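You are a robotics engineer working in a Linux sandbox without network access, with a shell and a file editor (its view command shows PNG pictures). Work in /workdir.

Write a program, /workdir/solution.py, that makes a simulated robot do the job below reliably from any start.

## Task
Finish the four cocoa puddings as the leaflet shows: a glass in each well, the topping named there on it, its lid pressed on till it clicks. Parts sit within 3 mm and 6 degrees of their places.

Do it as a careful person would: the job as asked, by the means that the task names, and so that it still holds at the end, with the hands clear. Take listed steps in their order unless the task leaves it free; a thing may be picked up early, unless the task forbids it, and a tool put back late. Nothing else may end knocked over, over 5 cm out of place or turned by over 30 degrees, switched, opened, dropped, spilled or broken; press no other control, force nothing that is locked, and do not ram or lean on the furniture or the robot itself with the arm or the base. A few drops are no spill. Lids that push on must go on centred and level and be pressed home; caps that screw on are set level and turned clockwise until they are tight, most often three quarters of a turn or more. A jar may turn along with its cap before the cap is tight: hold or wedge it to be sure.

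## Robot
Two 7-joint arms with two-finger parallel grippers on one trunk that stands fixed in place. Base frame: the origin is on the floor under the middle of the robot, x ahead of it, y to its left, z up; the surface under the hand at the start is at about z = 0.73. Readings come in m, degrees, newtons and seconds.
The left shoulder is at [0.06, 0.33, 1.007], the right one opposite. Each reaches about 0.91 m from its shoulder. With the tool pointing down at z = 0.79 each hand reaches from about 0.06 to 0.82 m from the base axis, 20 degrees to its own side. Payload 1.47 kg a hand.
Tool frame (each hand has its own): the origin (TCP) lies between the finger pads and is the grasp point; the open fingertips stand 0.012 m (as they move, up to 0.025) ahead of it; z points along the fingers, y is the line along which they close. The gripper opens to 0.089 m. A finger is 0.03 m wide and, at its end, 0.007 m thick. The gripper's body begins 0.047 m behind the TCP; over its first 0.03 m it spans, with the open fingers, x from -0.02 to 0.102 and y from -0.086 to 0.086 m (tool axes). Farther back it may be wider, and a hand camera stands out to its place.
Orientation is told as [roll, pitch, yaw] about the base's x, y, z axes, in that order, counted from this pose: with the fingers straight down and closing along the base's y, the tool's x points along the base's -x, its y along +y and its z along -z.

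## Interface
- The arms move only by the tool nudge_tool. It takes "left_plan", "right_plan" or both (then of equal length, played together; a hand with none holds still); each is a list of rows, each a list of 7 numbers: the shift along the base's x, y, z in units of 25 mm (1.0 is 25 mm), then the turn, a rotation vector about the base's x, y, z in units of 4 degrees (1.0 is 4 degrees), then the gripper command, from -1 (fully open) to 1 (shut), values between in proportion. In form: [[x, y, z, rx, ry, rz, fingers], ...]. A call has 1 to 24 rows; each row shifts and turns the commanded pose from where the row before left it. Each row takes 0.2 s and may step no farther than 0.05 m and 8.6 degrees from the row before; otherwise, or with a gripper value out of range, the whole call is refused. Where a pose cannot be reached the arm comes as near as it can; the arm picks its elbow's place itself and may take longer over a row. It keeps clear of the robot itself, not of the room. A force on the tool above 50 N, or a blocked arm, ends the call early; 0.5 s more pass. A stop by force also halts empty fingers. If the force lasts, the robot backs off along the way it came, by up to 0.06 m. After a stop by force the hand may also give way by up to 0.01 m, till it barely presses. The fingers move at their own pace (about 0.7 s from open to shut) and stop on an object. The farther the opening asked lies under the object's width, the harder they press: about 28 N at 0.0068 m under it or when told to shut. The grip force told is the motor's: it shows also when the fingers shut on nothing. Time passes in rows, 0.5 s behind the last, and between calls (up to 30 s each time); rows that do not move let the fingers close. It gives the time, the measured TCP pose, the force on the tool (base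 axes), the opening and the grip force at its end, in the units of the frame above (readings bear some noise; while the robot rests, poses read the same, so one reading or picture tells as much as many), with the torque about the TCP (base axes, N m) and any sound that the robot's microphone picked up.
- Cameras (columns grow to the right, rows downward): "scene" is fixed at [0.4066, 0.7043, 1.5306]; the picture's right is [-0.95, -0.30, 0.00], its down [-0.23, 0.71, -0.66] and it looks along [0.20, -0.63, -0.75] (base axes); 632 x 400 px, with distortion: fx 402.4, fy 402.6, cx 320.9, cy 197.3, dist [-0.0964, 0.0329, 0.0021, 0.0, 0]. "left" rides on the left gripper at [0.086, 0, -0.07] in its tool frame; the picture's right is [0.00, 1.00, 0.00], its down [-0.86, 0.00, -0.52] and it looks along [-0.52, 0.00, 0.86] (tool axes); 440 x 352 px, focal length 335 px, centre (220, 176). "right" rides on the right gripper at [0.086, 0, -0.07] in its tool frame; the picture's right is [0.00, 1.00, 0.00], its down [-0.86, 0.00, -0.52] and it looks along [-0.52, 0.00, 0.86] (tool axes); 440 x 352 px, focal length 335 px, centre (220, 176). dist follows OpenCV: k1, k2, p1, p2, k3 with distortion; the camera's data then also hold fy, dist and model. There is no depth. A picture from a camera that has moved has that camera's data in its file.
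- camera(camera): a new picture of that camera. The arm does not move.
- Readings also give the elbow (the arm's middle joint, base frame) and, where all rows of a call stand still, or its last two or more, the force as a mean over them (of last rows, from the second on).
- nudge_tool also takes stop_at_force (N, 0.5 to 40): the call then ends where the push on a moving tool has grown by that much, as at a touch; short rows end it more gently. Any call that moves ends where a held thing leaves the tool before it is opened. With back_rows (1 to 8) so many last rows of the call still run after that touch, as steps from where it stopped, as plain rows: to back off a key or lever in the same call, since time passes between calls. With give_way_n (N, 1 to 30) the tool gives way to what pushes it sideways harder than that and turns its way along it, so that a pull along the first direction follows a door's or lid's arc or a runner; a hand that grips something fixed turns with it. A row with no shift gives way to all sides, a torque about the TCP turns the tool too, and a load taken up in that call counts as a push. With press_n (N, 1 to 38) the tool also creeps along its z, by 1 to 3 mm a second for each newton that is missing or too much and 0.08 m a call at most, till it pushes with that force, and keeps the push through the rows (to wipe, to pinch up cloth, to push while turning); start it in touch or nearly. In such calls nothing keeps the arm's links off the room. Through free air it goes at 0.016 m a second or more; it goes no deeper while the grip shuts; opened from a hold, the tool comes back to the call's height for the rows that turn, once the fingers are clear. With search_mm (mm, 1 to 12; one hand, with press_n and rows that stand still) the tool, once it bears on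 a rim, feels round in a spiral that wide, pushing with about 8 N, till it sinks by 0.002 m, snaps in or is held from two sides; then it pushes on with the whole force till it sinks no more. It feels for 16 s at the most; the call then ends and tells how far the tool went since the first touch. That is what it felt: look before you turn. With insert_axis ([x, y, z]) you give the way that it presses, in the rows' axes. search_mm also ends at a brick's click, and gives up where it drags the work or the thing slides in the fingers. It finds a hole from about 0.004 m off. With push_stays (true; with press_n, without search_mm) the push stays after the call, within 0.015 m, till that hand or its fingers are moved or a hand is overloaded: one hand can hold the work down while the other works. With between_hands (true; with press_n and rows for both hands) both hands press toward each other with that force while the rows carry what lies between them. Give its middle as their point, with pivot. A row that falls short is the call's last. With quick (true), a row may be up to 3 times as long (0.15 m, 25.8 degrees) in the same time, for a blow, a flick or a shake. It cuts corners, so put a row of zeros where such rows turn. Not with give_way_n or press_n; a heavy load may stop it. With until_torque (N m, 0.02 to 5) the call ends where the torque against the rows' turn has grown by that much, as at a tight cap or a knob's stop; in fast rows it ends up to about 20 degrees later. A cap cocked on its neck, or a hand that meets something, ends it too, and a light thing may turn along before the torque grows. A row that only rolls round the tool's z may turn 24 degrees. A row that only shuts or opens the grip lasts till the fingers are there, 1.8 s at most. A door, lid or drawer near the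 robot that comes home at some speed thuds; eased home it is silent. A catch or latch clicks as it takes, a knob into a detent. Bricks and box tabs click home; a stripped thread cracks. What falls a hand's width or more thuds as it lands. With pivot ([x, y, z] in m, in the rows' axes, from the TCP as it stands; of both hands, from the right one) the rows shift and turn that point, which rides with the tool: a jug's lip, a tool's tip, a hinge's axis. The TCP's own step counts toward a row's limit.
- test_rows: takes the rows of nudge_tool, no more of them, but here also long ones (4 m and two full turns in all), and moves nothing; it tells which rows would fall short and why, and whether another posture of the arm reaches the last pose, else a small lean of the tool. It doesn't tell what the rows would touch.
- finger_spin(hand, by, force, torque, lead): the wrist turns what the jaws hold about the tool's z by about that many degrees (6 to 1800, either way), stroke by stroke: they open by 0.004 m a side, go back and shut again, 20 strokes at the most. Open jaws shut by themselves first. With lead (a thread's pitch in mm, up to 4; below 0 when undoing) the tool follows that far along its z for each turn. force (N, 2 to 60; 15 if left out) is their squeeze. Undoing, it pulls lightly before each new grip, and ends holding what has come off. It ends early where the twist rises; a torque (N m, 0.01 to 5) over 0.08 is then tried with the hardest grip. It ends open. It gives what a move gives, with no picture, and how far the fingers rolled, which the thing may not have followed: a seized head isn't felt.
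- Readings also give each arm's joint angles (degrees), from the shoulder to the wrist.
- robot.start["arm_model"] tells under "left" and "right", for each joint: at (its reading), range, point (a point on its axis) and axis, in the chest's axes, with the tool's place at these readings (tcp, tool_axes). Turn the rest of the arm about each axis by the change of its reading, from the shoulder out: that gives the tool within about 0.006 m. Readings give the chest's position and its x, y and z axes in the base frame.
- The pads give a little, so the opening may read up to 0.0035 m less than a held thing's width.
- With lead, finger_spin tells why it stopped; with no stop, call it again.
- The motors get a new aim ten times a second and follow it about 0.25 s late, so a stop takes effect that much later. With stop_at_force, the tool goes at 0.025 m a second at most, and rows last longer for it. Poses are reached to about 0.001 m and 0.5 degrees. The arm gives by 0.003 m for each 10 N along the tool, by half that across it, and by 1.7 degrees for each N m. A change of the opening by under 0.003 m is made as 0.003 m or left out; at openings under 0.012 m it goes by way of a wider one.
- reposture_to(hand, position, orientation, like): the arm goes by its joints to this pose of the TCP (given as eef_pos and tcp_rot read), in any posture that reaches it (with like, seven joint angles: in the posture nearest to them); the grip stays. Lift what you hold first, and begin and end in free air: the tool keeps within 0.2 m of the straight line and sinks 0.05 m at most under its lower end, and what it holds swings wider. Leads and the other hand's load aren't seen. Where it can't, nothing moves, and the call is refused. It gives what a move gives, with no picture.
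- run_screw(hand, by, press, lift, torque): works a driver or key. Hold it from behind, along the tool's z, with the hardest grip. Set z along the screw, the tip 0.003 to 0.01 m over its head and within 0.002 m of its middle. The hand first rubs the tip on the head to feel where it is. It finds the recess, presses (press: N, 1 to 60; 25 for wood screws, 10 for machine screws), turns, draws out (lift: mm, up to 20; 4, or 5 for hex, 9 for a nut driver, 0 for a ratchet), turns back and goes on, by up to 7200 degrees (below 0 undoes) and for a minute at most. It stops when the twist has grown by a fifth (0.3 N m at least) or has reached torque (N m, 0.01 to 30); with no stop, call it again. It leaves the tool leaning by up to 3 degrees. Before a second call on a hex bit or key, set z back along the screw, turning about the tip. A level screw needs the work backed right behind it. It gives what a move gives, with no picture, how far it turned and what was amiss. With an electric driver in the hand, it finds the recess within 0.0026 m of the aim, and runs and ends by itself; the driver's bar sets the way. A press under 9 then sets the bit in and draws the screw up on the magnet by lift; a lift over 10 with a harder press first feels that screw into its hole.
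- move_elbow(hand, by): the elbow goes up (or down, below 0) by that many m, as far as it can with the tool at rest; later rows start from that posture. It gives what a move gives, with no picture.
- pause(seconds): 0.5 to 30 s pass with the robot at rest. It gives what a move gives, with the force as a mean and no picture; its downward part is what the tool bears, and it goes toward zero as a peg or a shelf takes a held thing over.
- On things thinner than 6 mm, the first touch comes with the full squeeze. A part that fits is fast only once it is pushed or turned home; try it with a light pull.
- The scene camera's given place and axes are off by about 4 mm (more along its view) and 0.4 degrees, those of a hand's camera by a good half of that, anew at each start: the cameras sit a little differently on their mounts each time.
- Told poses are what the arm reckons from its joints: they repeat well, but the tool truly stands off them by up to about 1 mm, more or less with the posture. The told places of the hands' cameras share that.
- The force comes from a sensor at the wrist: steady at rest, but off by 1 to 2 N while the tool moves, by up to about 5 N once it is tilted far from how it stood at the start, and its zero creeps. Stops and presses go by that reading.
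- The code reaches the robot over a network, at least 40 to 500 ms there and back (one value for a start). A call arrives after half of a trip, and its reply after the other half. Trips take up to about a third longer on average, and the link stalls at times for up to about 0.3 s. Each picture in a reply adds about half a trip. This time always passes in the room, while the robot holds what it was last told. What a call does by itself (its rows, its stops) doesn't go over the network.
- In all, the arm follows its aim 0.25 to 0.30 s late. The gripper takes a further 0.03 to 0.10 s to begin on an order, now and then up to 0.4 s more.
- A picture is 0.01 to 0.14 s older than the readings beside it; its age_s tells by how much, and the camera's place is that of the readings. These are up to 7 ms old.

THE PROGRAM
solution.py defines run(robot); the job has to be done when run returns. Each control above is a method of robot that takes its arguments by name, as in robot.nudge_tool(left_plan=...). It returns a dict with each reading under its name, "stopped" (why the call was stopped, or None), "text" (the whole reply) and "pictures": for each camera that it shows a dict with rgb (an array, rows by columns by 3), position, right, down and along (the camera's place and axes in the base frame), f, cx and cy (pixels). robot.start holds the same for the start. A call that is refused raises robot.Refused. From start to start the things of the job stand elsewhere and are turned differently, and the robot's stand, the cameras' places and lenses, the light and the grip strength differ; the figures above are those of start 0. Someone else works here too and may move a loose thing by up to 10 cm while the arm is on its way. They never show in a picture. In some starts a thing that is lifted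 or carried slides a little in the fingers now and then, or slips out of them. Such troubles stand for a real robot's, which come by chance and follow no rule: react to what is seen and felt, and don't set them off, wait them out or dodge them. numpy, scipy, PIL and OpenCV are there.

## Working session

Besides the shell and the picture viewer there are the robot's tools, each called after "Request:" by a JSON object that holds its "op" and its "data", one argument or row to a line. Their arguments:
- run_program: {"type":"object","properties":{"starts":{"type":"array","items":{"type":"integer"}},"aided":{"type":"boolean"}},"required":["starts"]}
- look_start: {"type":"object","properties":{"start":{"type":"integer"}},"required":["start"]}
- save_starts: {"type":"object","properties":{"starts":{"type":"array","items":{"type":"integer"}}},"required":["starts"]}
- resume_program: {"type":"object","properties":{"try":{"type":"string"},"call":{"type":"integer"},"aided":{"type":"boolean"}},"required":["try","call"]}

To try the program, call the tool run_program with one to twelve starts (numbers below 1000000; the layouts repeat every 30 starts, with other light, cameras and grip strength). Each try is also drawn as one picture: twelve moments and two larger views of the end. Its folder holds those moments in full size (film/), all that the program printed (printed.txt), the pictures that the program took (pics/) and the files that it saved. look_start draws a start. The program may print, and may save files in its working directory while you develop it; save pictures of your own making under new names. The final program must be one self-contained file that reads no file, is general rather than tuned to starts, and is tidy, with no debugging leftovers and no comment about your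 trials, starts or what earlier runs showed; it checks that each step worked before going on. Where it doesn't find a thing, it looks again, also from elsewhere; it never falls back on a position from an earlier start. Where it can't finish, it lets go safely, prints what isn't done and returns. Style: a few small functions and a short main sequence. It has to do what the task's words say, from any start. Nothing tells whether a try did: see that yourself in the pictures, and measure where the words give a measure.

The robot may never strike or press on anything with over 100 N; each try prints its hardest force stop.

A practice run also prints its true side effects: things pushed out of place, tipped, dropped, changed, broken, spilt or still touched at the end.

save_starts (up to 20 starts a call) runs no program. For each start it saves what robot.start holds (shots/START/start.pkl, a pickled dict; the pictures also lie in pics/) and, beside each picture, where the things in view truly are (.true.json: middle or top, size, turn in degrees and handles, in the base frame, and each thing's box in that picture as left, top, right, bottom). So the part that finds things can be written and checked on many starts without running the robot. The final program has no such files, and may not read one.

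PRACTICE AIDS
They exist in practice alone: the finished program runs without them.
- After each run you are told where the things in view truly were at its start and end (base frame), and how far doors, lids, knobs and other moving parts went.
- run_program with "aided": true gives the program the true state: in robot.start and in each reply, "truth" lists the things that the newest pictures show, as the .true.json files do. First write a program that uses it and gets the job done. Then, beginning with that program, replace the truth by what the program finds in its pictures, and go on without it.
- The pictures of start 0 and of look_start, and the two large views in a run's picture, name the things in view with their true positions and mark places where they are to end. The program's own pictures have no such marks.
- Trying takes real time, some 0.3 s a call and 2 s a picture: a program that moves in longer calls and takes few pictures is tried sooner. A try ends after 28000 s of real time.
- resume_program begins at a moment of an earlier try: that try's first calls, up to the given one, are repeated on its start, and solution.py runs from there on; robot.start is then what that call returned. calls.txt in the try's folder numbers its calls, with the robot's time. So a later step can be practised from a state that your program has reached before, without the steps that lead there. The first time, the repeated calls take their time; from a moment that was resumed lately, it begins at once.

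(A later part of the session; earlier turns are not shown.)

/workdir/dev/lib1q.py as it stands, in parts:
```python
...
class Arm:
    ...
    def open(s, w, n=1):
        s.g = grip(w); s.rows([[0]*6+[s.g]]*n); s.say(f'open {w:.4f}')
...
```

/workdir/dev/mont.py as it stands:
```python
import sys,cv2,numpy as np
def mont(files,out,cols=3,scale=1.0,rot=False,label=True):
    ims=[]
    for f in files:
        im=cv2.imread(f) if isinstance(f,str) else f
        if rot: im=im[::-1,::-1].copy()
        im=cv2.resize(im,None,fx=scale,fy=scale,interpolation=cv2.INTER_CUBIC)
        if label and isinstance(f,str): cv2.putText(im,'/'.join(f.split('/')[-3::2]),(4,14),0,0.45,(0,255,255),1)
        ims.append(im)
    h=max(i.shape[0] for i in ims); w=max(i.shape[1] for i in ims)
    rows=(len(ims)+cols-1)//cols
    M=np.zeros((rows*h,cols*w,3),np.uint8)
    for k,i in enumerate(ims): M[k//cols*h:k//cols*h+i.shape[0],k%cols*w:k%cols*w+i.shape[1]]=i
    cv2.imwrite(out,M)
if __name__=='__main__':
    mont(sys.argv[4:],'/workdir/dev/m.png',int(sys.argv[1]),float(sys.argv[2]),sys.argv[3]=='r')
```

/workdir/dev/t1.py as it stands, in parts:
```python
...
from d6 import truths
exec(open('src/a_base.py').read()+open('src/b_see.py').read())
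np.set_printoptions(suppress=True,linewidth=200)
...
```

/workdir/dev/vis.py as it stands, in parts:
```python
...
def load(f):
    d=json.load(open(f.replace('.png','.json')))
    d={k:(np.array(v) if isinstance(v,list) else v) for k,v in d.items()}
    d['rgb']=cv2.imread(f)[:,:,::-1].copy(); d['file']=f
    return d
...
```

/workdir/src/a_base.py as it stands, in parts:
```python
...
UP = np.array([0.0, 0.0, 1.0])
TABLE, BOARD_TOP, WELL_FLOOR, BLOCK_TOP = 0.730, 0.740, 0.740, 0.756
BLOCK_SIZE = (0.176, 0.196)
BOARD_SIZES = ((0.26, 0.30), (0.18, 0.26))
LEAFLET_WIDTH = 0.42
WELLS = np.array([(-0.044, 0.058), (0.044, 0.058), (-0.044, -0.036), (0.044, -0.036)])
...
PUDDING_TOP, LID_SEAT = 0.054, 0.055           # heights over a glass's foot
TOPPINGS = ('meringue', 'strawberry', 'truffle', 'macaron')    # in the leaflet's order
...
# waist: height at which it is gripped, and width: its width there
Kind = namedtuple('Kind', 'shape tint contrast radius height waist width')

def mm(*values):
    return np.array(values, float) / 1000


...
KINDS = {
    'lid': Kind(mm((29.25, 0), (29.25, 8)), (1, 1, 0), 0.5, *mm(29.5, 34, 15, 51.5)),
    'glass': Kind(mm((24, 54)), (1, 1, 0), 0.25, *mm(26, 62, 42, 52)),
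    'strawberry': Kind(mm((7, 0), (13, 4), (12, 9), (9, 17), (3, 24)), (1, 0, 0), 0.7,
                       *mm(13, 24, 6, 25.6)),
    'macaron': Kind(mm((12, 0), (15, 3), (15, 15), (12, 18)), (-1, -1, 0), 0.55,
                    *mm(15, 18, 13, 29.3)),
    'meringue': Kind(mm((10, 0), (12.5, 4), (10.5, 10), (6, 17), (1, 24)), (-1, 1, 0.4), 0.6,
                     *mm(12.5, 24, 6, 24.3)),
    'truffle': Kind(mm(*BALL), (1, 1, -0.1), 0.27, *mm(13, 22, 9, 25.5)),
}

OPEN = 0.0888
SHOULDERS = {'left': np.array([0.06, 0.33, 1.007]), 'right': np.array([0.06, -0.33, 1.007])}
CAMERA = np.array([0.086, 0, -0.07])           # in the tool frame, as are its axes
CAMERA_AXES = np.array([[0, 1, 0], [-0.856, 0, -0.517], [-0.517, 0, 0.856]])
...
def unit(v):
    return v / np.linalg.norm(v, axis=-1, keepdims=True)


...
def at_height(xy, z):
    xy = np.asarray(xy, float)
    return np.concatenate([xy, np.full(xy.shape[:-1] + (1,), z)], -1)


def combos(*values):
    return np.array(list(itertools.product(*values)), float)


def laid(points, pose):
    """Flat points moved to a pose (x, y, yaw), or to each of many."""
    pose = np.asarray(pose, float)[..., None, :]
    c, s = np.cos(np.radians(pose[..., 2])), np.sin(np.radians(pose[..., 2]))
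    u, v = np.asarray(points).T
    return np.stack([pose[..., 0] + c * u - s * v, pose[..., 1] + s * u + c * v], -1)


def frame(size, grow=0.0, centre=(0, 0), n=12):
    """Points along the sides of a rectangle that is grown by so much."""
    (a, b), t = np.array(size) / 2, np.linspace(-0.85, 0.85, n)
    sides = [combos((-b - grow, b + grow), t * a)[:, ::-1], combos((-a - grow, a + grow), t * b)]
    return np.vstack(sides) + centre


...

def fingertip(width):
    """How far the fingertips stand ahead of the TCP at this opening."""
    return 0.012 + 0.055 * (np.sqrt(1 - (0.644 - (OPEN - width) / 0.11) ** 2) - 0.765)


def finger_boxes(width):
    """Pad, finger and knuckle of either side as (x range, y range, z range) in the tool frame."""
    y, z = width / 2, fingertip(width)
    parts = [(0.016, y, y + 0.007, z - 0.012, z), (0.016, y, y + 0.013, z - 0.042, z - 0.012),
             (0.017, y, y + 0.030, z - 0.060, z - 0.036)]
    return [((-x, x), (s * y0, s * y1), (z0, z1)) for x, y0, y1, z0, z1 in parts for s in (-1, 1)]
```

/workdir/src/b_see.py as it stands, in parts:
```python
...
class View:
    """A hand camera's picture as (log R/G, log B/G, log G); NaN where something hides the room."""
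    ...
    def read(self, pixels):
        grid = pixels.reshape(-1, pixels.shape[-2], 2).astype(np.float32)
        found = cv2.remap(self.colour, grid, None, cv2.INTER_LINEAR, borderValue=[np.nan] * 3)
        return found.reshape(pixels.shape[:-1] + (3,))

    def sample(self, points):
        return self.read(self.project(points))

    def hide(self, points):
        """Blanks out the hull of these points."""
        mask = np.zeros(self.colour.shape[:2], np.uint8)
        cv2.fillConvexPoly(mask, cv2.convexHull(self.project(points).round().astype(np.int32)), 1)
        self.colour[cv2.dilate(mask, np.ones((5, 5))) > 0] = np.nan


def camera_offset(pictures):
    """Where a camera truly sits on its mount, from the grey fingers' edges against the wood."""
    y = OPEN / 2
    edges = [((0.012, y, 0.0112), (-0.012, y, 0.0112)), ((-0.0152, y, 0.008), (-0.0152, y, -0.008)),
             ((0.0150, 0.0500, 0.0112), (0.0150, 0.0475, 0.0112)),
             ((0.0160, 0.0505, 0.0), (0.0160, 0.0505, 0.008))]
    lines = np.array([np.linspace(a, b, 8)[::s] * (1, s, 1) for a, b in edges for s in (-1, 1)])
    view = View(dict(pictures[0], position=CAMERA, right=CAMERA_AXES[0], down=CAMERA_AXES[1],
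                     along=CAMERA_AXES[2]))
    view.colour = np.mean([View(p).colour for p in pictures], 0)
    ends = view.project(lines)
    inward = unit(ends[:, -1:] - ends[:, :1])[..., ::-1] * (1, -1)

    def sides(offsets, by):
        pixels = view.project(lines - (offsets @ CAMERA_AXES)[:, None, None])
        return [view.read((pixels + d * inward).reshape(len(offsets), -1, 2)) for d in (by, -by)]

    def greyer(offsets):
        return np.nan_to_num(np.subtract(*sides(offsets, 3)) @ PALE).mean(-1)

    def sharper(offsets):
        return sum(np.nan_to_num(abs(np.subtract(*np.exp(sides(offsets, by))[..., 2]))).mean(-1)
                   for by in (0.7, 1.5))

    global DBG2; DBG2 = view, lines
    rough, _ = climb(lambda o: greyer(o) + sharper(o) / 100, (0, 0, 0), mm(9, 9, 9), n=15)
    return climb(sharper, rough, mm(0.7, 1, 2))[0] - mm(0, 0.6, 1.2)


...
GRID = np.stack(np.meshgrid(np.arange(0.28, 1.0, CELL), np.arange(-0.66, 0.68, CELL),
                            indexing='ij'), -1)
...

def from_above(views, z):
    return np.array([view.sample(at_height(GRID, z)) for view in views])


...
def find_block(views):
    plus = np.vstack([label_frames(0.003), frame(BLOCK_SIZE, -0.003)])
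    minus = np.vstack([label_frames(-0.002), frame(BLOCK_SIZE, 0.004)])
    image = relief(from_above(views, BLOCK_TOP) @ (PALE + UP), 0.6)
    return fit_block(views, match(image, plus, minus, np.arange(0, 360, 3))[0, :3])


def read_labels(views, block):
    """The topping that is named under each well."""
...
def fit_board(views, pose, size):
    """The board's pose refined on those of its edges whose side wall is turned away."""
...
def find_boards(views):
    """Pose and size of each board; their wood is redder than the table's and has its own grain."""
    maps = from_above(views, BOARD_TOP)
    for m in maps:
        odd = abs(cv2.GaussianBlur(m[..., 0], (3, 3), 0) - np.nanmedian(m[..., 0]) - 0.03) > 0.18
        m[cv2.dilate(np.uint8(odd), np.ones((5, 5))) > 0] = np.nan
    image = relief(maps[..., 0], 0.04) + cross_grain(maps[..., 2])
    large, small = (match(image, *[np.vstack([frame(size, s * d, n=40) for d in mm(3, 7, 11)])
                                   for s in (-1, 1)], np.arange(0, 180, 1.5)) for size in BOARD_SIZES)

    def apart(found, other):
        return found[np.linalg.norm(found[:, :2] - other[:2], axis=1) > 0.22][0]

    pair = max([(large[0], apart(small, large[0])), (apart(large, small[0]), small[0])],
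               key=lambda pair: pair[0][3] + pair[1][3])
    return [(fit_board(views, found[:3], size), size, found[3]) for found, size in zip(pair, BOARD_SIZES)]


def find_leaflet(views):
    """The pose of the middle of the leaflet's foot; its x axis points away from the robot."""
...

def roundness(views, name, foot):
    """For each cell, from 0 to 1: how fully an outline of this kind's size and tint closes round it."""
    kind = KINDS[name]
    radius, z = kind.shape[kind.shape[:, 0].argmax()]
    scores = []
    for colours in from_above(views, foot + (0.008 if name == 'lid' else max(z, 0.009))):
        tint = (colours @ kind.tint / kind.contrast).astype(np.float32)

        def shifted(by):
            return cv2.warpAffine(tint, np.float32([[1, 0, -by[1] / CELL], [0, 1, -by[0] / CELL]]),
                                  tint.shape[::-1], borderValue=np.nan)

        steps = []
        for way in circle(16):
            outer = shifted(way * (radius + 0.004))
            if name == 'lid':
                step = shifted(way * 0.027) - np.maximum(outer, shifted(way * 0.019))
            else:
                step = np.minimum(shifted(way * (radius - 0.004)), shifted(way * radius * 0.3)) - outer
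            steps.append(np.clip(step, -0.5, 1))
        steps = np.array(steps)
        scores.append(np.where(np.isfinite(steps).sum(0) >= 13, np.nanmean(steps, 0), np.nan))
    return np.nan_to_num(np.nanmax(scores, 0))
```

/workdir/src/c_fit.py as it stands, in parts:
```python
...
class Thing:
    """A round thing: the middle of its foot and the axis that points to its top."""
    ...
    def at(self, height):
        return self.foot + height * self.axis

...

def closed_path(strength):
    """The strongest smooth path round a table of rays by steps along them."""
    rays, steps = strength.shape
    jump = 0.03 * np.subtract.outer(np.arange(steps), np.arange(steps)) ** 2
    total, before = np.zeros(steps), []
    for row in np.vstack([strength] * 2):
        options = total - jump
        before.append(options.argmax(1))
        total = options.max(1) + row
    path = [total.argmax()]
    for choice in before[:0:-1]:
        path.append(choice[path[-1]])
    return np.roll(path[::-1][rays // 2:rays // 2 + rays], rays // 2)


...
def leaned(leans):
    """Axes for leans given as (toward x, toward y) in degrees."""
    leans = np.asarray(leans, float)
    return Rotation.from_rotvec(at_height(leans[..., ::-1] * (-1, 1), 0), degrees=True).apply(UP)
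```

```bash
cd /workdir && ls runs/008_start22/pics | grep png | tr '\n' ' '; python3 dev/mont.py 4 0.9 n $(ls runs/008_start22/pics/*right.png | tail -16); cat runs/008_start22/printed.txt | cut -c1-330 | grep -v '^go\|^open\|^fine' | head -60
```

```text
129_left.png 135_right.png 145_right.png 147_right.png 153_right.png 164_right.png 168_right.png 176_right.png 186_right.png 188_right.png 190_right.png 200_right.png 203_right.png 211_right.png 221_right.png 223_right.png 227_right.png 246_right.png 249_right.png 255_right.png 264_right.png 266_right.png 272_right.png 290_right.png 293_right.png shift r 122.6 [0.722, -0.0879, 0.8722] [ 9.9 25.1  0.3] F [-0.1, -0.4, -0.3] w 0.0223 4.1 q [-12  45  43  88 -53  40  42]  
-0.4 [-0.2, -0.1, 0.3]; -1.3 [-0.2, 0.1, 0.3]; -2.7 [-0.3, -0.1, 0.3]; -3.5 [0.0, 0.1, 0.4]; -4.6 [-0.3, -0.2, 0.4]; -5.6 [-0.1, -0.1, 0.2]; -6.7 [-0.1, -0.2, 0.1]; -7.2 [-0.1, 0.0, 1.1]; -7.1 [-0.1, -0.4, 2.6]; open 0.0290 r 141.1 [0.6716, 0.1094, 0.8239] [34.8 25.  -0.1] F [0.4, -1.1, 0.1] w 0.0287 0.1 q [  7  60  44  73 -56  
   T strawberry [0.671, 0.112, 0.806] tilt 0 [0.794, 0.818]
shift r 157.4 [0.6709, -0.0865, 0.8714] [ 0.3 25.  -0. ] F [0.1, 0.2, 0.5] w 0.0223 6.8 q [-11  36  41 100 -55  38  59]  
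-1.2 [0.1, -0.3, 0.5]; -2.3 [0.0, -0.1, 0.5]; -3.0 [0.1, -0.2, 0.6]; -4.1 [-0.1, -0.2, 0.3]; -5.1 [-0.3, -0.1, 0.2]; -6.3 [-0.4, -0.1, 0.4]; -7.0 [-0.3, -0.3, 0.3]; -8.0 [-0.1, -0.3, 1.6]; open 0.0280 r 170.9 [0.578, 0.0203, 0.8252] [34.9 24.9  0.2] F [-0.3, -0.1, 0.6] w 0.0275 0.0 q [-11  40  47 110 -60  26  40]  
   T strawberry [0.671, 0.112, 0.806] tilt 0 [0.794, 0.818]
   T meringue [0.579, 0.022, 0.806] tilt 0 [0.794, 0.818]
shift r 186.1 [0.7075, -0.1602, 0.8965] [ 9.9 25.  -0.1] F [-0.2, -0.1, 0.3] w 0.0476 13.2 q [-24  37  47  98 -48  36  36]  
1.7 [-0.1, -0.3, 0.4] ; 0.0 [0.1, -0.2, 0.5] ; -1.3 [-0.2, -0.4, 0.3] ; -3.1 [0.1, -0.2, 0.5] ; -4.2 [0.0, -0.2, 0.5] ; -6.2 [0.2, -0.8, 0.5] ; -7.0 [0.8, -1.2, 1.0] ; -7.1 [0.1, -1.7, 3.3] ; -7.2 [-0.5, -2.2, 4.5] ; -7.1 [-1.1, -2.7, 5.7] ; -7.1 [-1.3, -3.6, 8.1] ; -7.2 [-1.7, -4.0, 9.2] ; -7.2 [-2.7, -4.9, 11.4] ; -7.2 [-3.5, 
   T dome lid [0.673, 0.11, 0.812] tilt 0 [0.795, 0.829]
shift r 225.9 [0.614, -0.1588, 0.8938] [10.2 10.1 -0.3] F [0.4, 0.2, 0.0] w 0.0481 13.9 q [-30  29  54 107 -34  50  30]  
1.3 [-0.4, -0.1, 0.3] ; 0.2 [-0.5, 0.0, 0.4] ; -1.2 [-0.6, -0.4, 2.1] ; -3.5 [-0.7, -0.5, 0.4] ; -4.5 [-0.4, 0.2, 0.5] ; -6.0 [-1.0, -0.2, 0.1] ; -6.4 [-1.0, -0.5, 2.5] ; -6.4 [-1.2, -0.9, 3.8] ; -6.6 [-1.9, -1.6, 5.5] ; -6.7 [-3.3, -2.6, 8.8] ; -6.7 [-3.9, -3.5, 10.4] ; -6.8 [-4.3, -3.5, 13.0] ; -6.8 [-5.8, -5.1, 15.3] ; -7.2 [
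   T dome lid [0.673, 0.11, 0.812] tilt 0 [0.795, 0.829]
   T dome lid [0.58, 0.022, 0.811] tilt 0 [0.794, 0.827]
   T dome lid [0.673, 0.11, 0.812] tilt 0 [0.795, 0.829]
```

View /workdir/dev/m.png

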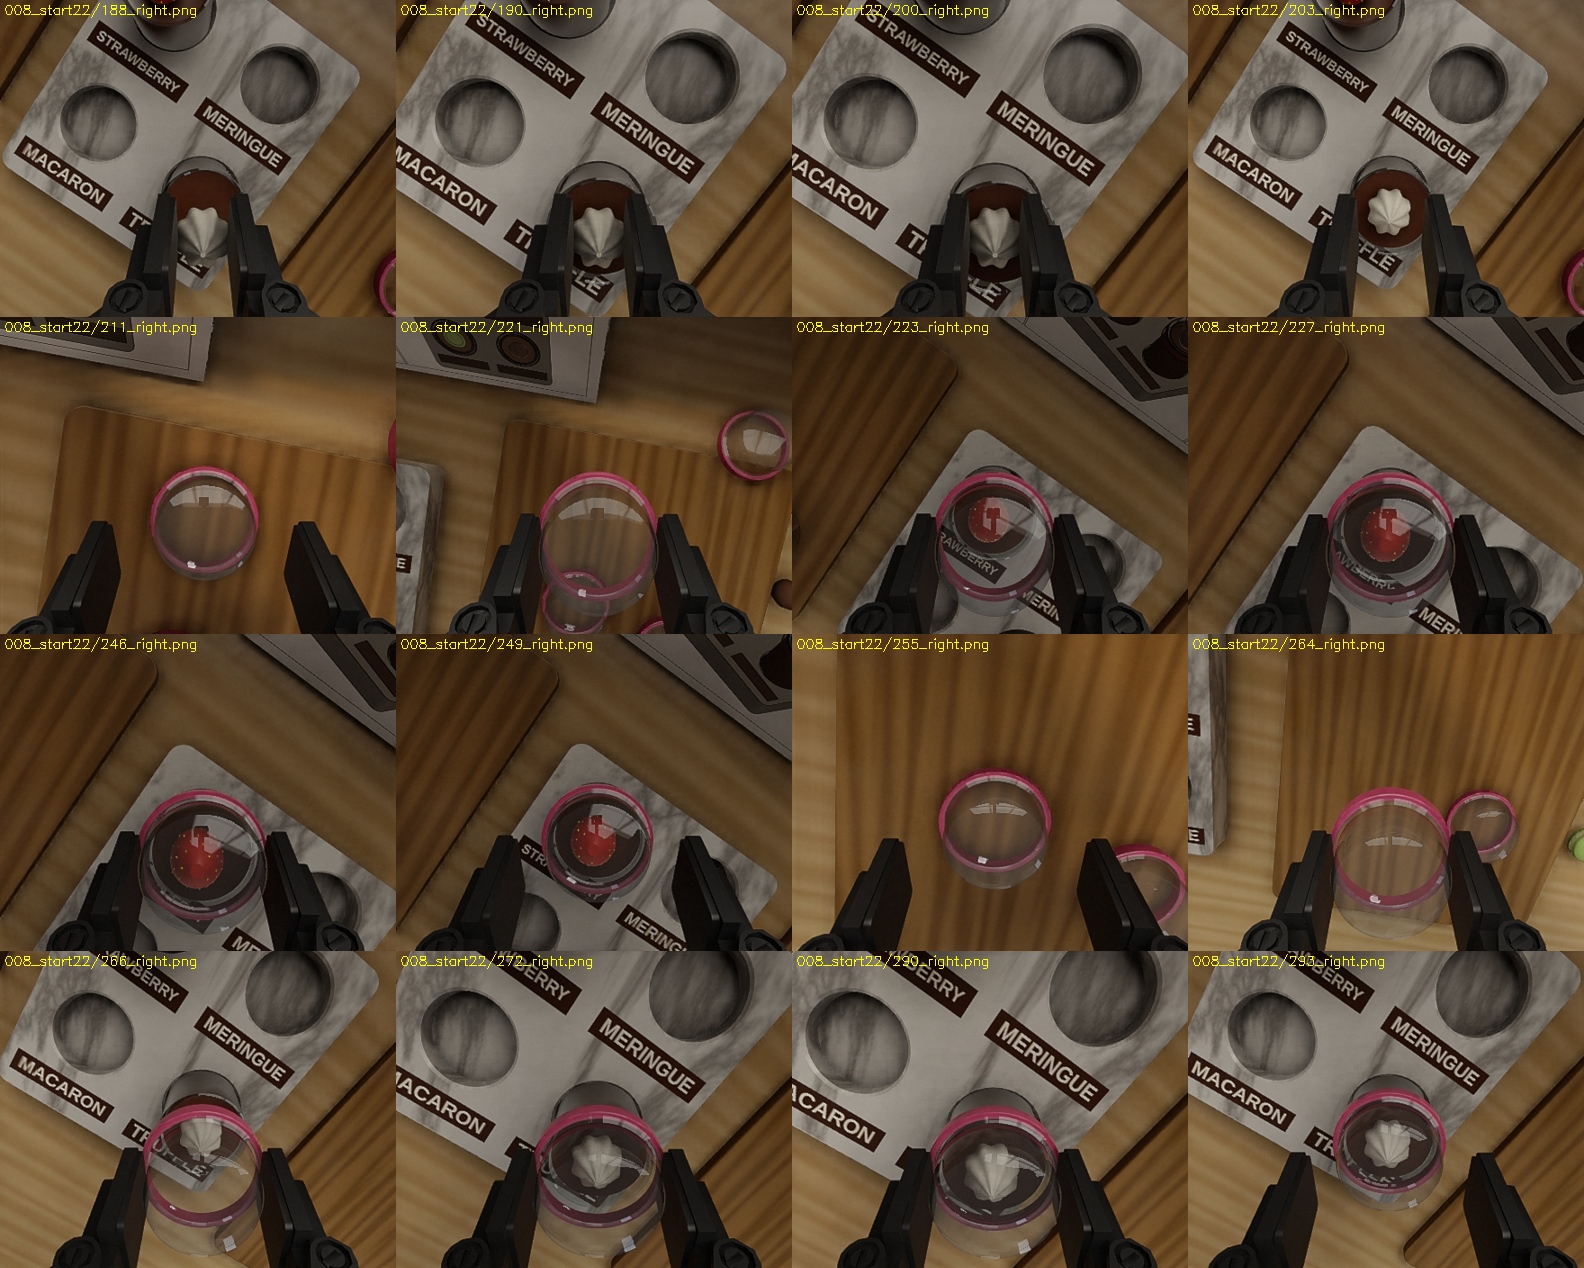

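```bash
cd /workdir && python3 -c "
import pickle
s=pickle.load(open('shots/0/start.pkl','rb'))
print(s.keys())
import json
for h in ('left','right'):
    print(h, json.dumps(s['arm_model'][h]))
"; grep -rh "test_rows" runs/*/calls.txt | head -3; grep -n "test_rows" dev/*.py | head; cat runs/005_start0/printed.txt | cut -c1-600 | head -20
```

```text
dict_keys(['stopped', 'text', 'time', 'left_eef_pos', 'left_tcp_rot', 'left_contact_force', 'left_torque', 'left_width', 'left_grip_force', 'left_joint angles', 'left_elbow', 'right_eef_pos', 'right_tcp_rot', 'right_contact_force', 'right_torque', 'right_width', 'right_grip_force', 'right_joint angles', 'right_elbow', 'chest position', 'chest axes', 'pictures', 'arm_model'])
left {"at": [38.72, -15.76, -14.7, 126.66, -4.24, 68.63, -153.87], "range": [[-175.0, 175.0], [-116.0, 118.0], [-175.0, 175.0], [-3.0, 181.0], [-175.0, 175.0], [-95.0, 178.0], [-175.0, 175.0]], "point": [[0.06, 0.33, 0.0], [0.06, 0.33, 0.0], [-0.0021, 0.3798, 0.282], [0.0444, 0.3596, 0.2958], [0.3586, 0.212, 0.2431], [0.3586, 0.212, 0.2431], [0.4269, 0.1786, 0.1462]], "axis": [[0.0, 0.0, -1.0], [0.6255, 0.7802, 0.0], [0.212, -0.1699, -0.9624], [0.4146, 0.9074, -0.0689], [-0.8365, 0.4098, 0.3639], [0.4399, 0.898, -0.0001], [-0.0004, 0.0003, 1.0]], "slides": [false, false, false, false, false, false, false], "tcp": [0.427, 0.1785, -0.0036], "tool_axes": [[-1.0, -0.0005, -0.0004], [-0.0005, 1.0, -0.0003], [0.0004, -0.0003, -1.0]]}
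right {"at": [82.42, -24.66, -50.13, 122.24, -19.56, 75.13, -139.83], "range": [[-175.0, 175.0], [-116.0, 118.0], [-175.0, 175.0], [-3.0, 181.0], [-175.0, 175.0], [-95.0, 178.0], [-175.0, 175.0]], "point": [[0.06, -0.33, 0.0], [0.06, -0.33, 0.0], [0.0439, -0.4512, 0.2663], [0.0879, -0.4262, 0.2803], [0.3716, -0.22, 0.2624], [0.3716, -0.22, 0.2624], [0.4296, -0.1713, 0.1652]], "axis": [[0.0, 0.0, 1.0], [-0.9913, 0.1319, 0.0], [-0.055, -0.4136, 0.9088], [-0.5435, 0.7759, 0.3202], [0.7378, 0.6236, -0.2586], [-0.6462, 0.7632, -0.0034], [0.0006, -0.0039, -1.0]], "slides": [false, false, false, false, false, false, false], "tcp": [0.4297, -0.1719, 0.0154], "tool_axes": [[-1.0, -0.0015, -0.0006], [-0.0015, 1.0, -0.0039], [0.0006, -0.0039, -1.0]]}
30 26.0 s test_rows
home left t 3.3 [0.5001, 0.33, 1.0001] [0.2, 30.8, -179.9] F [-0.5, 0.4, 0.0] w 0.0888 gf 0.0 q [-36.9, -31.6, 36.1, 146.9, 35.8, 32.1, -26.1]  
home right t 6.4 [0.5001, -0.33, 0.9999] [0.1, 31.0, 179.9] F [0.5, 0.3, -0.3] w 0.0888 gf 0.1 q [-37.0, -31.8, 36.5, 147.1, 35.7, 31.8, -25.8]  
go left t 8.6 [0.6226, 0.1621, 0.8963] [-0.1, 31.1, 179.9] F [-0.2, 0.7, 0.0] w 0.0888 gf 0.1 q [-107.9, -22.2, 126.6, 125.4, 21.8, 12.9, 5.2]  
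go left t 10.5 [0.6332, 0.1902, 0.8456] [0.0, 31.5, 134.9] F [-0.1, -0.7, 0.3] w 0.0888 gf 0.0 q [-150.3, -22.0, 161.3, 118.3, 62.7, 25.6, -85.6]  
go left t 13.7 [0.5933, 0.1366, 0.8457] [0.0, 30.6, -134.8] F [-0.9, 0.8, -0.4] w 0.0888 gf 0.1 q [-87.1, -62.1, 104.1, 112.0, 43.5, 44.5, 47.9]  
go left t 16.0 [0.5822, 0.3693, 0.9449] [-0.3, 31.0, 179.6] F [-1.0, -0.3, -0.6] w 0.0888 gf 0.0 q [-77.4, -11.6, 74.2, 136.1, 36.8, 19.1, -32.9]  
go left t 17.3 [0.5827, 0.3708, 0.8764] [0.2, 31.4, -179.8] F [-0.4, 0.8, -0.2] w 0.0888 gf 0.0 q [-128.9, -10.4, 129.7, 137.1, 53.6, 7.8, -48.0]  
go left t 18.5 [0.5174, 0.3327, 0.8362] [0.3, 31.0, -179.8] F [-0.4, 0.2, -0.6] w 0.0888 gf 0.0 q [-131.0, -6.7, 143.0, 144.6, 84.8, -2.6, -72.1]  
go right t 21.0 [0.5014, -0.0503, 0.9999] [-0.1, 0.0, 179.9] F [0.8, -0.2, -0.2] w 0.0888 gf 0.1 q [-86.7, -22.1, 108.5, 99.9, 21.9, 73.9, 16.9]  
go left t 24.6 [0.5, 0.1996, 0.9988] [-0.4, -0.6, 90.1] F [-0.3, -0.6, -0.2] w 0.0888 gf 0.0 q [-63.8, -14.8, 74.4, 115.1, 14.6, 69.4, -84.9]  
go left t 27.6 [0.4997, 0.1001, 0.9636] [-173.7, 89.6, -83.9] F [-1.1, -4.9, 1.0] w 0.0888 gf 0.1 q [-53.2, 31.0, 56.0, 128.1, 74.3, 70.4, -143.6]  
go right t 30.7 [0.499, -0.0505, 0.9697] [-0.1, 0.0, 90.2] F [0.2, -0.2, 0.1] w 0.0888 gf 0.0 q [-80.6, -39.5, 94.2, 102.3, 40.4, 77.8, 94.5]  
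open 0.06 right t 32.0 [0.4989, -0.0505, 0.9696] [-0.1, 0.1, 90.3] F [0.1, -0.2, 0.1] w 0.06 gf 0.1 q [-80.6, -39.5, 94.2, 102.3, 40.4, 77.8, 94.4]  
open 0.04 right t 33.1 [0.4989, -0.0505, 0.9696] [-0.1, 0.1, 90.3] F [0.0, -0.1, 0.1] w 0.04 gf 0.0 q [-80.6, -39.5, 94.2, 102.3, 40.4, 77.8, 94.4]  
open 0.026 right t 34.1 [0.4989, -0.0505, 0.9696] [-0.1, 0.1, 90.3] F [0.0, -0.2, 0.1] w 0.026 gf 0.1 q [-80.6, -39.5, 94.2, 102.3, 40.4, 77.8, 94.4]  
open 0.0 right t 35.2 [0.4989, -0.0505, 0.9696] [-0.1, 0.1, 90.3] F [0.1, -0.2, 0.2] w 0.0 gf 22.8 q [-80.6, -39.5, 94.2, 102.3, 40.4, 77.8, 94.4]  
open 0.0888 right t 36.7 [0.4989, -0.0505, 0.9696] [-0.1, 0.1, 90.3] F [0.1, -0.1, 0.2] w 0.0888 gf 0.1 q [-80.6, -39.5, 94.2, 102.3, 40.4, 77.8, 94.4]  
go right t 39.7 [0.5004, -0.0499, 0.9702] [0.1, -0.1, -179.9] F [0.1, -0.1, 0.2] w 0.0888 gf 0.2 q [-87.4, -23.5, 110.2, 103.3, 23.4, 69.9, 15.9]  
```

```bash
cd /workdir && python3 - <<'EOF'
import re
a=open('src/a_base.py').read()
a=a.replace('''OPEN = 0.0888
''','''Pose = namedtuple('Pose', 'point axes')        # of the tool; either part may be an array of many
OPEN = 0.0888
''')
a=a.replace('''def frame(size''','''def local(points, pose):
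    """Points as seen from a flat pose (x, y, yaw)."""
    c, s = np.cos(np.radians(pose[2])), np.sin(np.radians(pose[2]))
    return (points[..., :2] - pose[:2]) @ np.array([[c, -s], [s, c]])


def distance(points, place):
    """The level distance of points from a place."""
    return np.hypot(points[..., 0] - place[0], points[..., 1] - place[1])


def frame(size''')
a=a.replace('''def fingertip(width):''','''def swing(leans):
    """The turn that swings straight down by so many degrees toward (x, y)."""
    return Rotation.from_rotvec(at_height(np.asarray(leans)[..., ::-1] * (1, -1), 0), degrees=True)


def tool_axes(angles):
    """Tool axes for (lean toward x, lean toward y, twist); the twist tells the camera's side."""
    twist = Rotation.from_rotvec(angles[..., 2:] * UP, degrees=True)
    return (swing(angles[..., :2]) * twist).as_matrix() * (1, -1, -1)


def tool_angles(axes):
    lean = np.degrees(np.arccos(np.clip(-axes[..., 2:, 2], -1, 1))) * unit(axes[..., :2, 2] + 1e-12)
    x = swing(-lean).apply(axes[..., 0].copy())
    return np.concatenate([lean, np.degrees(np.arctan2(x[..., 1:2], x[..., :1]))], -1)


def tilted(yaw, tilt, spin=0):
    """Axes of a tool whose fingers swing by tilt toward yaw, with its camera on that side."""
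    yaw, tilt, spin = np.broadcast_arrays(yaw, tilt, spin)
    way = np.radians(yaw)
    return tool_axes(np.stack([tilt * np.cos(way), tilt * np.sin(way), yaw + spin], -1))


def placed(points, pose):
    """Points of the tool frame in the base frame, for one pose or for each of many."""
    return pose.point[..., None, :] + points @ np.swapaxes(pose.axes, -1, -2)


def shifted(pose, by):
    return Pose(pose.point + by, pose.axes)


def fingertip(width):''')
a+='''

def hand_points(width):
    """Points all over the hand in the tool frame, the denser the nearer to the fingertips."""
    body = [((-0.025, 0.107), (-0.090, 0.090), (-0.080, -0.042)),
            ((-0.064, 0.050), (-0.050, 0.050), (-0.280, -0.076))]
    steps = [0.004] * 2 + [0.012] * 4 + [0.022, 0.04]
    return np.vstack([combos(*[np.linspace(a, b, 2 + int(abs(b - a) / step)) for a, b in box])
                      for box, step in zip(finger_boxes(width) + body, steps)])
'''
open('src/a_base.py','w').write(a)
EOF
cat > src/d_arm.py <<'EOF'


# ---------------------------------------------------------------- the arms

class Mishap(Exception):
    """A step did not go as it should."""


TRAVEL_HEIGHT = 0.94
TAME_JOINTS = [0, 0, 0, 110, 0, 60, 0]


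class Arm:
    def __init__(self, robot, side):
        self.robot, self.side, self.shoulder = robot, side, SHOULDERS[side]
        self.reply, self.opening, self.offset = robot.start, OPEN, None

    def reading(self, name):
        return np.array(self.reply[f'{self.side}_{name}'])

    @property
    def pose(self):
        turn = Rotation.from_euler('xyz', self.reading('tcp_rot'), degrees=True)
        return Pose(self.reading('eef_pos'), turn.as_matrix() * (-1, 1, -1))

    def bearing(self, point):
        return np.degrees(np.arctan2(*(point - self.shoulder).T[1::-1]))

    def angles(self, pose):
        """The tool's angles, with the twist within half a turn of the arm's bearing."""
        angles, bearing = tool_angles(pose.axes), self.bearing(pose.point)
        angles[..., 2] = (angles[..., 2] - bearing + 180) % 360 - 180 + bearing
        return angles

    def strain(self, pose):
        """How awkward each pose is for this arm; infinite where it is out of reach."""
        z, angles, bearing = pose.axes[..., 2], self.angles(pose), self.bearing(pose.point)
        wrist = pose.point - 0.247 * z - self.shoulder
        wrists = np.array([wrist, wrist + np.maximum(0.88 - pose.point[..., 2:], 0) * UP])
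        reach = np.hypot(np.sum(wrists * z, -1), np.linalg.norm(np.cross(wrists, z), axis=-1) - 0.076).max(0)
        aside = angles[..., 1] * np.cos(np.radians(bearing)) - angles[..., 0] * np.sin(np.radians(bearing))
        twist = angles[..., 2] - bearing
        cost = (np.maximum(reach - 0.57, 0) / 0.025) ** 2 + (aside / 15) ** 2 + (twist / 90) ** 2
        return np.where((reach < 0.617) & (abs(twist) < 140) & (abs(aside) < 38), cost, np.inf)

    def path(self, start, goal, step):
        """Poses from the start to the goal, a row apart."""
        a, b = (np.r_[pose.point, self.angles(pose)] for pose in (start, goal))
        turn = np.linalg.norm((b - a)[3:5]) + abs(b - a)[5]
        path = np.linspace(a, b, 2 + int(max(np.linalg.norm((b - a)[:3]) / step, turn / 8)))
        return Pose(path[:, :3], tool_axes(path[:, 3:]))

    def nudge(self, steps, openings=None, **options):
        """Runs rows; tells whether they ran to their end."""
        commands = 1 - 2 * np.broadcast_to(self.opening if openings is None else openings, len(steps)) / OPEN
        rows = np.c_[steps, np.clip(commands, -1, 1)].tolist()
        for first in range(0, len(rows), 24):
            self.reply = self.robot.nudge_tool(**{f'{self.side}_plan': rows[first:first + 24]}, **options)
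            if self.reply['stopped']:
                return False
        return True

    def glide(self, goal, step=0.03, **options):
        """Goes straight to the goal; tells whether nothing stopped it."""
        points, axes = self.path(self.pose, goal, step)
        turns = Rotation.from_matrix(axes[1:] @ axes[:-1].transpose(0, 2, 1)).as_rotvec(degrees=True)
        return self.nudge(np.c_[np.diff(points, axis=0) / 0.025, turns / 4], **options)

    def miss(self, goal):
        turn = Rotation.from_matrix(goal.axes @ self.pose.axes.T).magnitude()
        return max(np.linalg.norm(goal.point - self.pose.point), 0.04 * turn)

    def move(self, goal, within=0.004, step=0.03):
        for _ in range(4):
            if not self.glide(goal, step):
                raise Mishap(self.reply['stopped'])
            if self.miss(goal) < within or self.miss(goal) > 0.01:
                break
        if self.miss(goal) > within + 0.001:
            raise Mishap(f'the {self.side} arm fell short')

    def fingers(self, *openings):
        self.opening = openings[-1]
        self.nudge(np.zeros((len(openings) + 1, 6)), [*openings, self.opening])

    def aloft(self, pose):
        """The pose drawn up to where nothing is in the way, and a little toward the shoulder."""
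        inward = unit((self.shoulder - pose.point) * (1, 1, 0))
        return shifted(pose, max(TRAVEL_HEIGHT - pose.point[2], 0) * (UP + 0.3 * inward))

    def travel(self, goal):
        """Rises, goes by its joints into a tame posture over the goal, and comes down to it."""
        if self.pose.point[2] < TRAVEL_HEIGHT - 0.01:
            self.glide(self.aloft(self.pose))
        point, axes = self.aloft(goal)
        turn = Rotation.from_matrix(axes * (-1, 1, -1)).as_euler('xyz', degrees=True)
        try:
            self.reply = self.robot.reposture_to(hand=self.side, position=point.tolist(),
                                                 orientation=turn.tolist(), like=TAME_JOINTS)
        except self.robot.Refused as refusal:
            raise Mishap(refusal) from None
        if self.reply['stopped']:
            raise Mishap(self.reply['stopped'])
        if self.miss(goal) > 0.004:
            self.move(goal)

    def park(self):
        goal = Pose(np.array([0.42, np.sign(self.shoulder[1]) * 0.5, 1.0]), tilted(0, 31))
        if self.miss(goal) > 0.01:
            self.travel(goal)

    def picture(self):
        return self.robot.camera(camera=self.side)['pictures'][self.side]

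    def view(self, picture):
        """The picture with the fingers blanked out."""
        view = View(picture, self.offset)
        axes = view.axes.T @ CAMERA_AXES
        for box in finger_boxes(self.reading('width')):
            view.hide(placed(combos(*box), Pose(picture['position'] - axes @ CAMERA, axes)))
        return view

    def look(self):
        return self.view(self.picture())
EOF
cat > src/e_scene.py <<'EOF'


# ---------------------------------------------------------------- what is known of the table

class Scene:
    """The block, the boards, the leaflet, the loose things and what each well holds."""

    def __init__(self, arms):
        self.arms, self.loose, self.decoys, self.served = arms, [], [], [[] for _ in WELLS]
        self.block = self.boards = self.leaflet = self.menu = None

    def seat(self, name, well):
        """A thing of this kind in its place at that well."""
        height = {'glass': 0, 'lid': LID_SEAT}.get(name, PUDDING_TOP)
        return Thing(name, at_height(laid(WELLS, self.block)[well], WELL_FLOOR + height))

    def things(self):
        return self.loose + [self.seat(name, well) for well, names in enumerate(self.served) for name in names]

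    def slabs(self, points):
        """For the block and each board: how far outside it the points are, and its top."""
        for pose, size, top in [(self.block, BLOCK_SIZE, BLOCK_TOP), *self.boards]:
            yield (abs(local(points, pose)) - np.array(size) / 2).max(-1), top

    def before_leaflet(self, points):
        u, v = np.moveaxis(local(points, self.leaflet), -1, 0)
        return np.maximum(0.5 * (points[..., 2] - TABLE) - 0.866 * u, abs(v) - LEAFLET_WIDTH / 2)

    def gap(self, points, skip=None):
        """How clear of everything the points are; room to the side counts a third of room below."""
        z = points[..., 2]
        gaps = [z - TABLE, (self.before_leaflet(points) - 0.004) / 3]
        gaps += [np.maximum(outside / 3, z - top) for outside, top in self.slabs(points)]
        for thing in self.things():
            if thing is not skip:
                middle, radius, top = thing.bounds()
                away = distance(points, middle)
                gaps.append(np.maximum((away - radius) / 3, z - top))
                if thing.name == 'glass':
                    gaps[-1] = np.maximum(gaps[-1], np.minimum(0.0245 - away, z - thing.at(PUDDING_TOP)[2]))
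        return np.min(gaps, 0)

    def level(self, points):
        """The height of the table, board or block under the points."""
        return np.max([np.where(outside < 0, top, TABLE) for outside, top in self.slabs(points)], 0)

    def use(self, arm):
        """Parks the other arm, and gives this one."""
        for other in self.arms:
            if other is not arm:
                other.park()
        return arm


def overhead_views(scene, shift):
    views = []
    for arm, columns in zip(scene.arms, ((0.39, 0.13), (-0.36, -0.11))):
        scene.use(arm).fingers(OPEN)
        pictures, axes = [], tilted(0, 31)
        for x, y in [(x, columns[0]) for x in (0.47, 0.62, 0.77)] + [(x, columns[1]) for x in (0.77, 0.62, 0.47)]:
            arm.travel(Pose(np.array([x, y, 1.11]) + shift - axes @ CAMERA, axes))
            pictures.append(arm.picture())
        if arm.offset is None:
            arm.offset = camera_offset(pictures)
        views += [arm.view(picture) for picture in pictures]
    return views


def find_things(scene, views):
    """The likeliest places of as many things of each kind as are still to be served."""
    free = scene.before_leaflet(at_height(GRID, TABLE)) > 0.005
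    for well, names in enumerate(scene.served):
        if names:
            free &= distance(GRID, scene.seat('glass', well).foot) > 0.045
    things = []
    for name, kind in KINDS.items():
        score = np.nan_to_num(np.nanmax(roundness(views, name, GRID, 0.737), 0))
        for decoy in scene.decoys:
            score[(distance(GRID, decoy.foot) < 0.012) & (decoy.name == name)] /= 2
        for _ in range((1 if name in TOPPINGS else 4) - sum(name in names for names in scene.served)):
            place = GRID.reshape(-1, 2)[(score * free).argmax()]
            if (score * free).max() > kind.least:
                things.append(Thing(name, at_height(place, scene.level(place))))
                free &= distance(GRID, place) > kind.radius + 0.008
    return things


def survey(scene, shift=(0, 0, 0)):
    views = overhead_views(scene, shift)
    block, share = find_block(views)
    if share < 0.3:
        raise Mishap('the marble block is not in sight')
    scene.block, scene.boards, scene.leaflet = block, find_boards(views), find_leaflet(views)
    scene.menu = scene.menu or read_labels(views, block)
    scene.loose = find_things(scene, views)


def close_views(scene, thing, spins=(-100, 0, 100), least_tilt=0):
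    """Pictures of a thing from all round, as the hand turns about an axis that points at it."""
    options = []
    for arm, (tilt, aside, away) in itertools.product(
            scene.arms, combos(range(least_tilt, 51, 5), (-20, 0, 20), mm(85, 105, 125, 150))):
        axes = tilted(arm.bearing(thing.foot) + aside, tilt, np.array(spins))
        poses = Pose(thing.at(thing.kind.waist) - away * axes[..., 2], axes)
        cost = arm.strain(poses).max() + (tilt / 20) ** 2 + away / 0.015
        options.append((cost, arm, poses))
    for cost, arm, poses in sorted(options, key=lambda option: option[0]):
        sweep = np.concatenate([placed(hand_points(OPEN), arm.path(a, b, 1))
                                for a, b in itertools.pairwise(map(Pose, *poses))])
        if cost < np.inf and scene.gap(sweep).min() > 0.008:
            scene.use(arm).fingers(OPEN)
            views = []
            for pose in map(Pose, *poses):
                (arm.move if views else arm.travel)(pose)
                views.append(arm.look())
            return views
    raise Mishap(f'no hand can get a close look at the {thing.name}')
EOF
python3 - <<'EOF'
b=open('/workdir/src/b_see.py').read()
b=b.replace('''def from_above(views, z):
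    return np.array([view.sample(at_height(GRID, z)) for view in views])''','''def from_above(views, z, grid=GRID):
    return np.array([view.sample(at_height(grid, z)) for view in views])''')
b=b.replace('''return [(fit_board(views, found[:3], size), size, found[3]) for found, size in zip(pair, BOARD_SIZES)]''','''return [(fit_board(views, found[:3], size), size, BOARD_TOP) for found, size in zip(pair, BOARD_SIZES)]''')
b=b.replace('''def roundness(views, name, foot):
    """For each cell, from 0 to 1''','''def roundness(views, name, grid, foot):
    """For each view and cell, up to 1''')
b=b.replace("max(z, 0.009))):","max(z, 0.009)), grid):")
b=b.replace("    return np.nan_to_num(np.nanmax(scores, 0))","    return np.array(scores)")
b=b.replace("def shifted(by)","def beside(by)").replace("shifted(way","beside(way")
b=b.replace(" - mm(0, 0.6, 1.2)"," - mm(0, 0.6, 0)")
open('/workdir/src/b_see.py','w').write(b)
a=open('/workdir/src/a_base.py').read()
a=a.replace("'shape tint contrast radius height waist width'","'shape tint contrast least radius height waist width'")
a=a.replace("(1, 1, 0), 0.5, *mm","(1, 1, 0), 0.5, 0.25, *mm").replace("(1, 1, 0), 0.25, *mm(26","(1, 1, 0), 0.25, 0.4, *mm(26").replace("(1, 0, 0), 0.7,","(1, 0, 0), 0.7, 0.4,").replace("(-1, -1, 0), 0.55,","(-1, -1, 0), 0.55, 0.4,").replace("(-1, 1, 0.4), 0.6,","(-1, 1, 0.4), 0.6, 0.4,").replace("(1, 1, -0.1), 0.27,","(1, 1, -0.1), 0.27, 0.4,")
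open('/workdir/src/a_base.py','w').write(a)
c=open('/workdir/src/c_fit.py').read()
c=c.replace('''

def closed_path''','''
    def bounds(self):
        """Middle, radius and top of an upright cylinder that holds it."""
        middle = self.at(self.kind.height / 2)
        if self.lean < 2:
            return middle, self.kind.radius, self.foot[2] + self.kind.height
        hull = self.hull([(self.kind.radius, z) for z in (0, self.kind.height)] if self.name not in TOPPINGS else None)
        return middle, distance(hull, middle).max(), hull[:, 2].max()


def closed_path''',1)
c=c.replace('''    leans = np.asarray(leans, float)
    return Rotation.from_rotvec(at_height(leans[..., ::-1] * (-1, 1), 0), degrees=True).apply(UP)''','''    return swing(np.negative(leans)).apply(UP)''')
open('/workdir/src/c_fit.py','w').write(c)
EOF
cat > dev/log.py <<'EOF'


# ---- dev logging
import pickle
LOG, CTX = [], {'tag': 'survey'}
NAME = {'glass of cocoa pudding': 'glass', 'dome lid': 'lid', 'pistachio macaron': 'macaron', 'chocolate truffle': 'truffle', 'strawberry': 'strawberry', 'meringue': 'meringue'}
def _picture(self):
    r = self.robot.camera(camera=self.side)
    pic = dict(r['pictures'][self.side]); pic['rgb'] = cv2.imencode('.png', pic['rgb'])[1]
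    tr = r.get('truth', []); tr = tr if isinstance(tr, list) else tr['things']
    LOG.append(dict(CTX, hand=self.side, pic=pic, truth=tr, p=self.pose.point, R=self.pose.axes, w=float(self.reading('width')), q=self.reading('joint angles'), time=self.reply['time']))
    return r['pictures'][self.side]
Arm.picture = _picture
def dump(): pickle.dump(LOG, open('data.pkl', 'wb'))
np.set_printoptions(suppress=True, linewidth=200, precision=3)
EOF
cat > dev/exp9.py <<'EOF'
def run(robot):
    warnings.simplefilter('ignore')
    scene = Scene([Arm(robot, s) for s in SHOULDERS])
    try:
        survey(scene)
        print(len(scene.loose), scene.menu[0])
        n = 0
        for i, t in enumerate(scene.loose):
            if t.name == 'glass':
                n += 1
                if n > 1: continue
            CTX.update(tag='close', name=t.name, foot=t.foot, id=i)
            try:
                close_views(scene, t)
                if t.name in TOPPINGS:
                    CTX.update(tag='oblique'); close_views(scene, t, (-135, 135), 25)
            except Mishap as m: print(t.name, t.foot, m, scene.arms[0].reading('joint angles'), scene.arms[1].reading('joint angles'))
    finally:
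        dump()
EOF
cat > dev/build.sh <<'EOF'
#!/bin/bash
cd /workdir; cat src/*.py "$@" > solution.py
EOF
chmod +x dev/build.sh; dev/build.sh dev/log.py dev/exp9.py; python3 -c "
exec(open('solution.py').read())
print(len(hand_points(0.04)))
A=tilted(np.array([10,50.]),np.array([25,-20.]),30); print(tool_angles(A), tilted(0,31))
print(tool_angles(tilted(0,0)))
"
```

```text
876
[[ 24.62    4.341  40.   ]
 [-12.856 -15.321  80.   ]] [[ 0.857  0.     0.515]
 [ 0.    -1.     0.   ]
 [ 0.515 -0.    -0.857]]
[0. 0. 0.]
```

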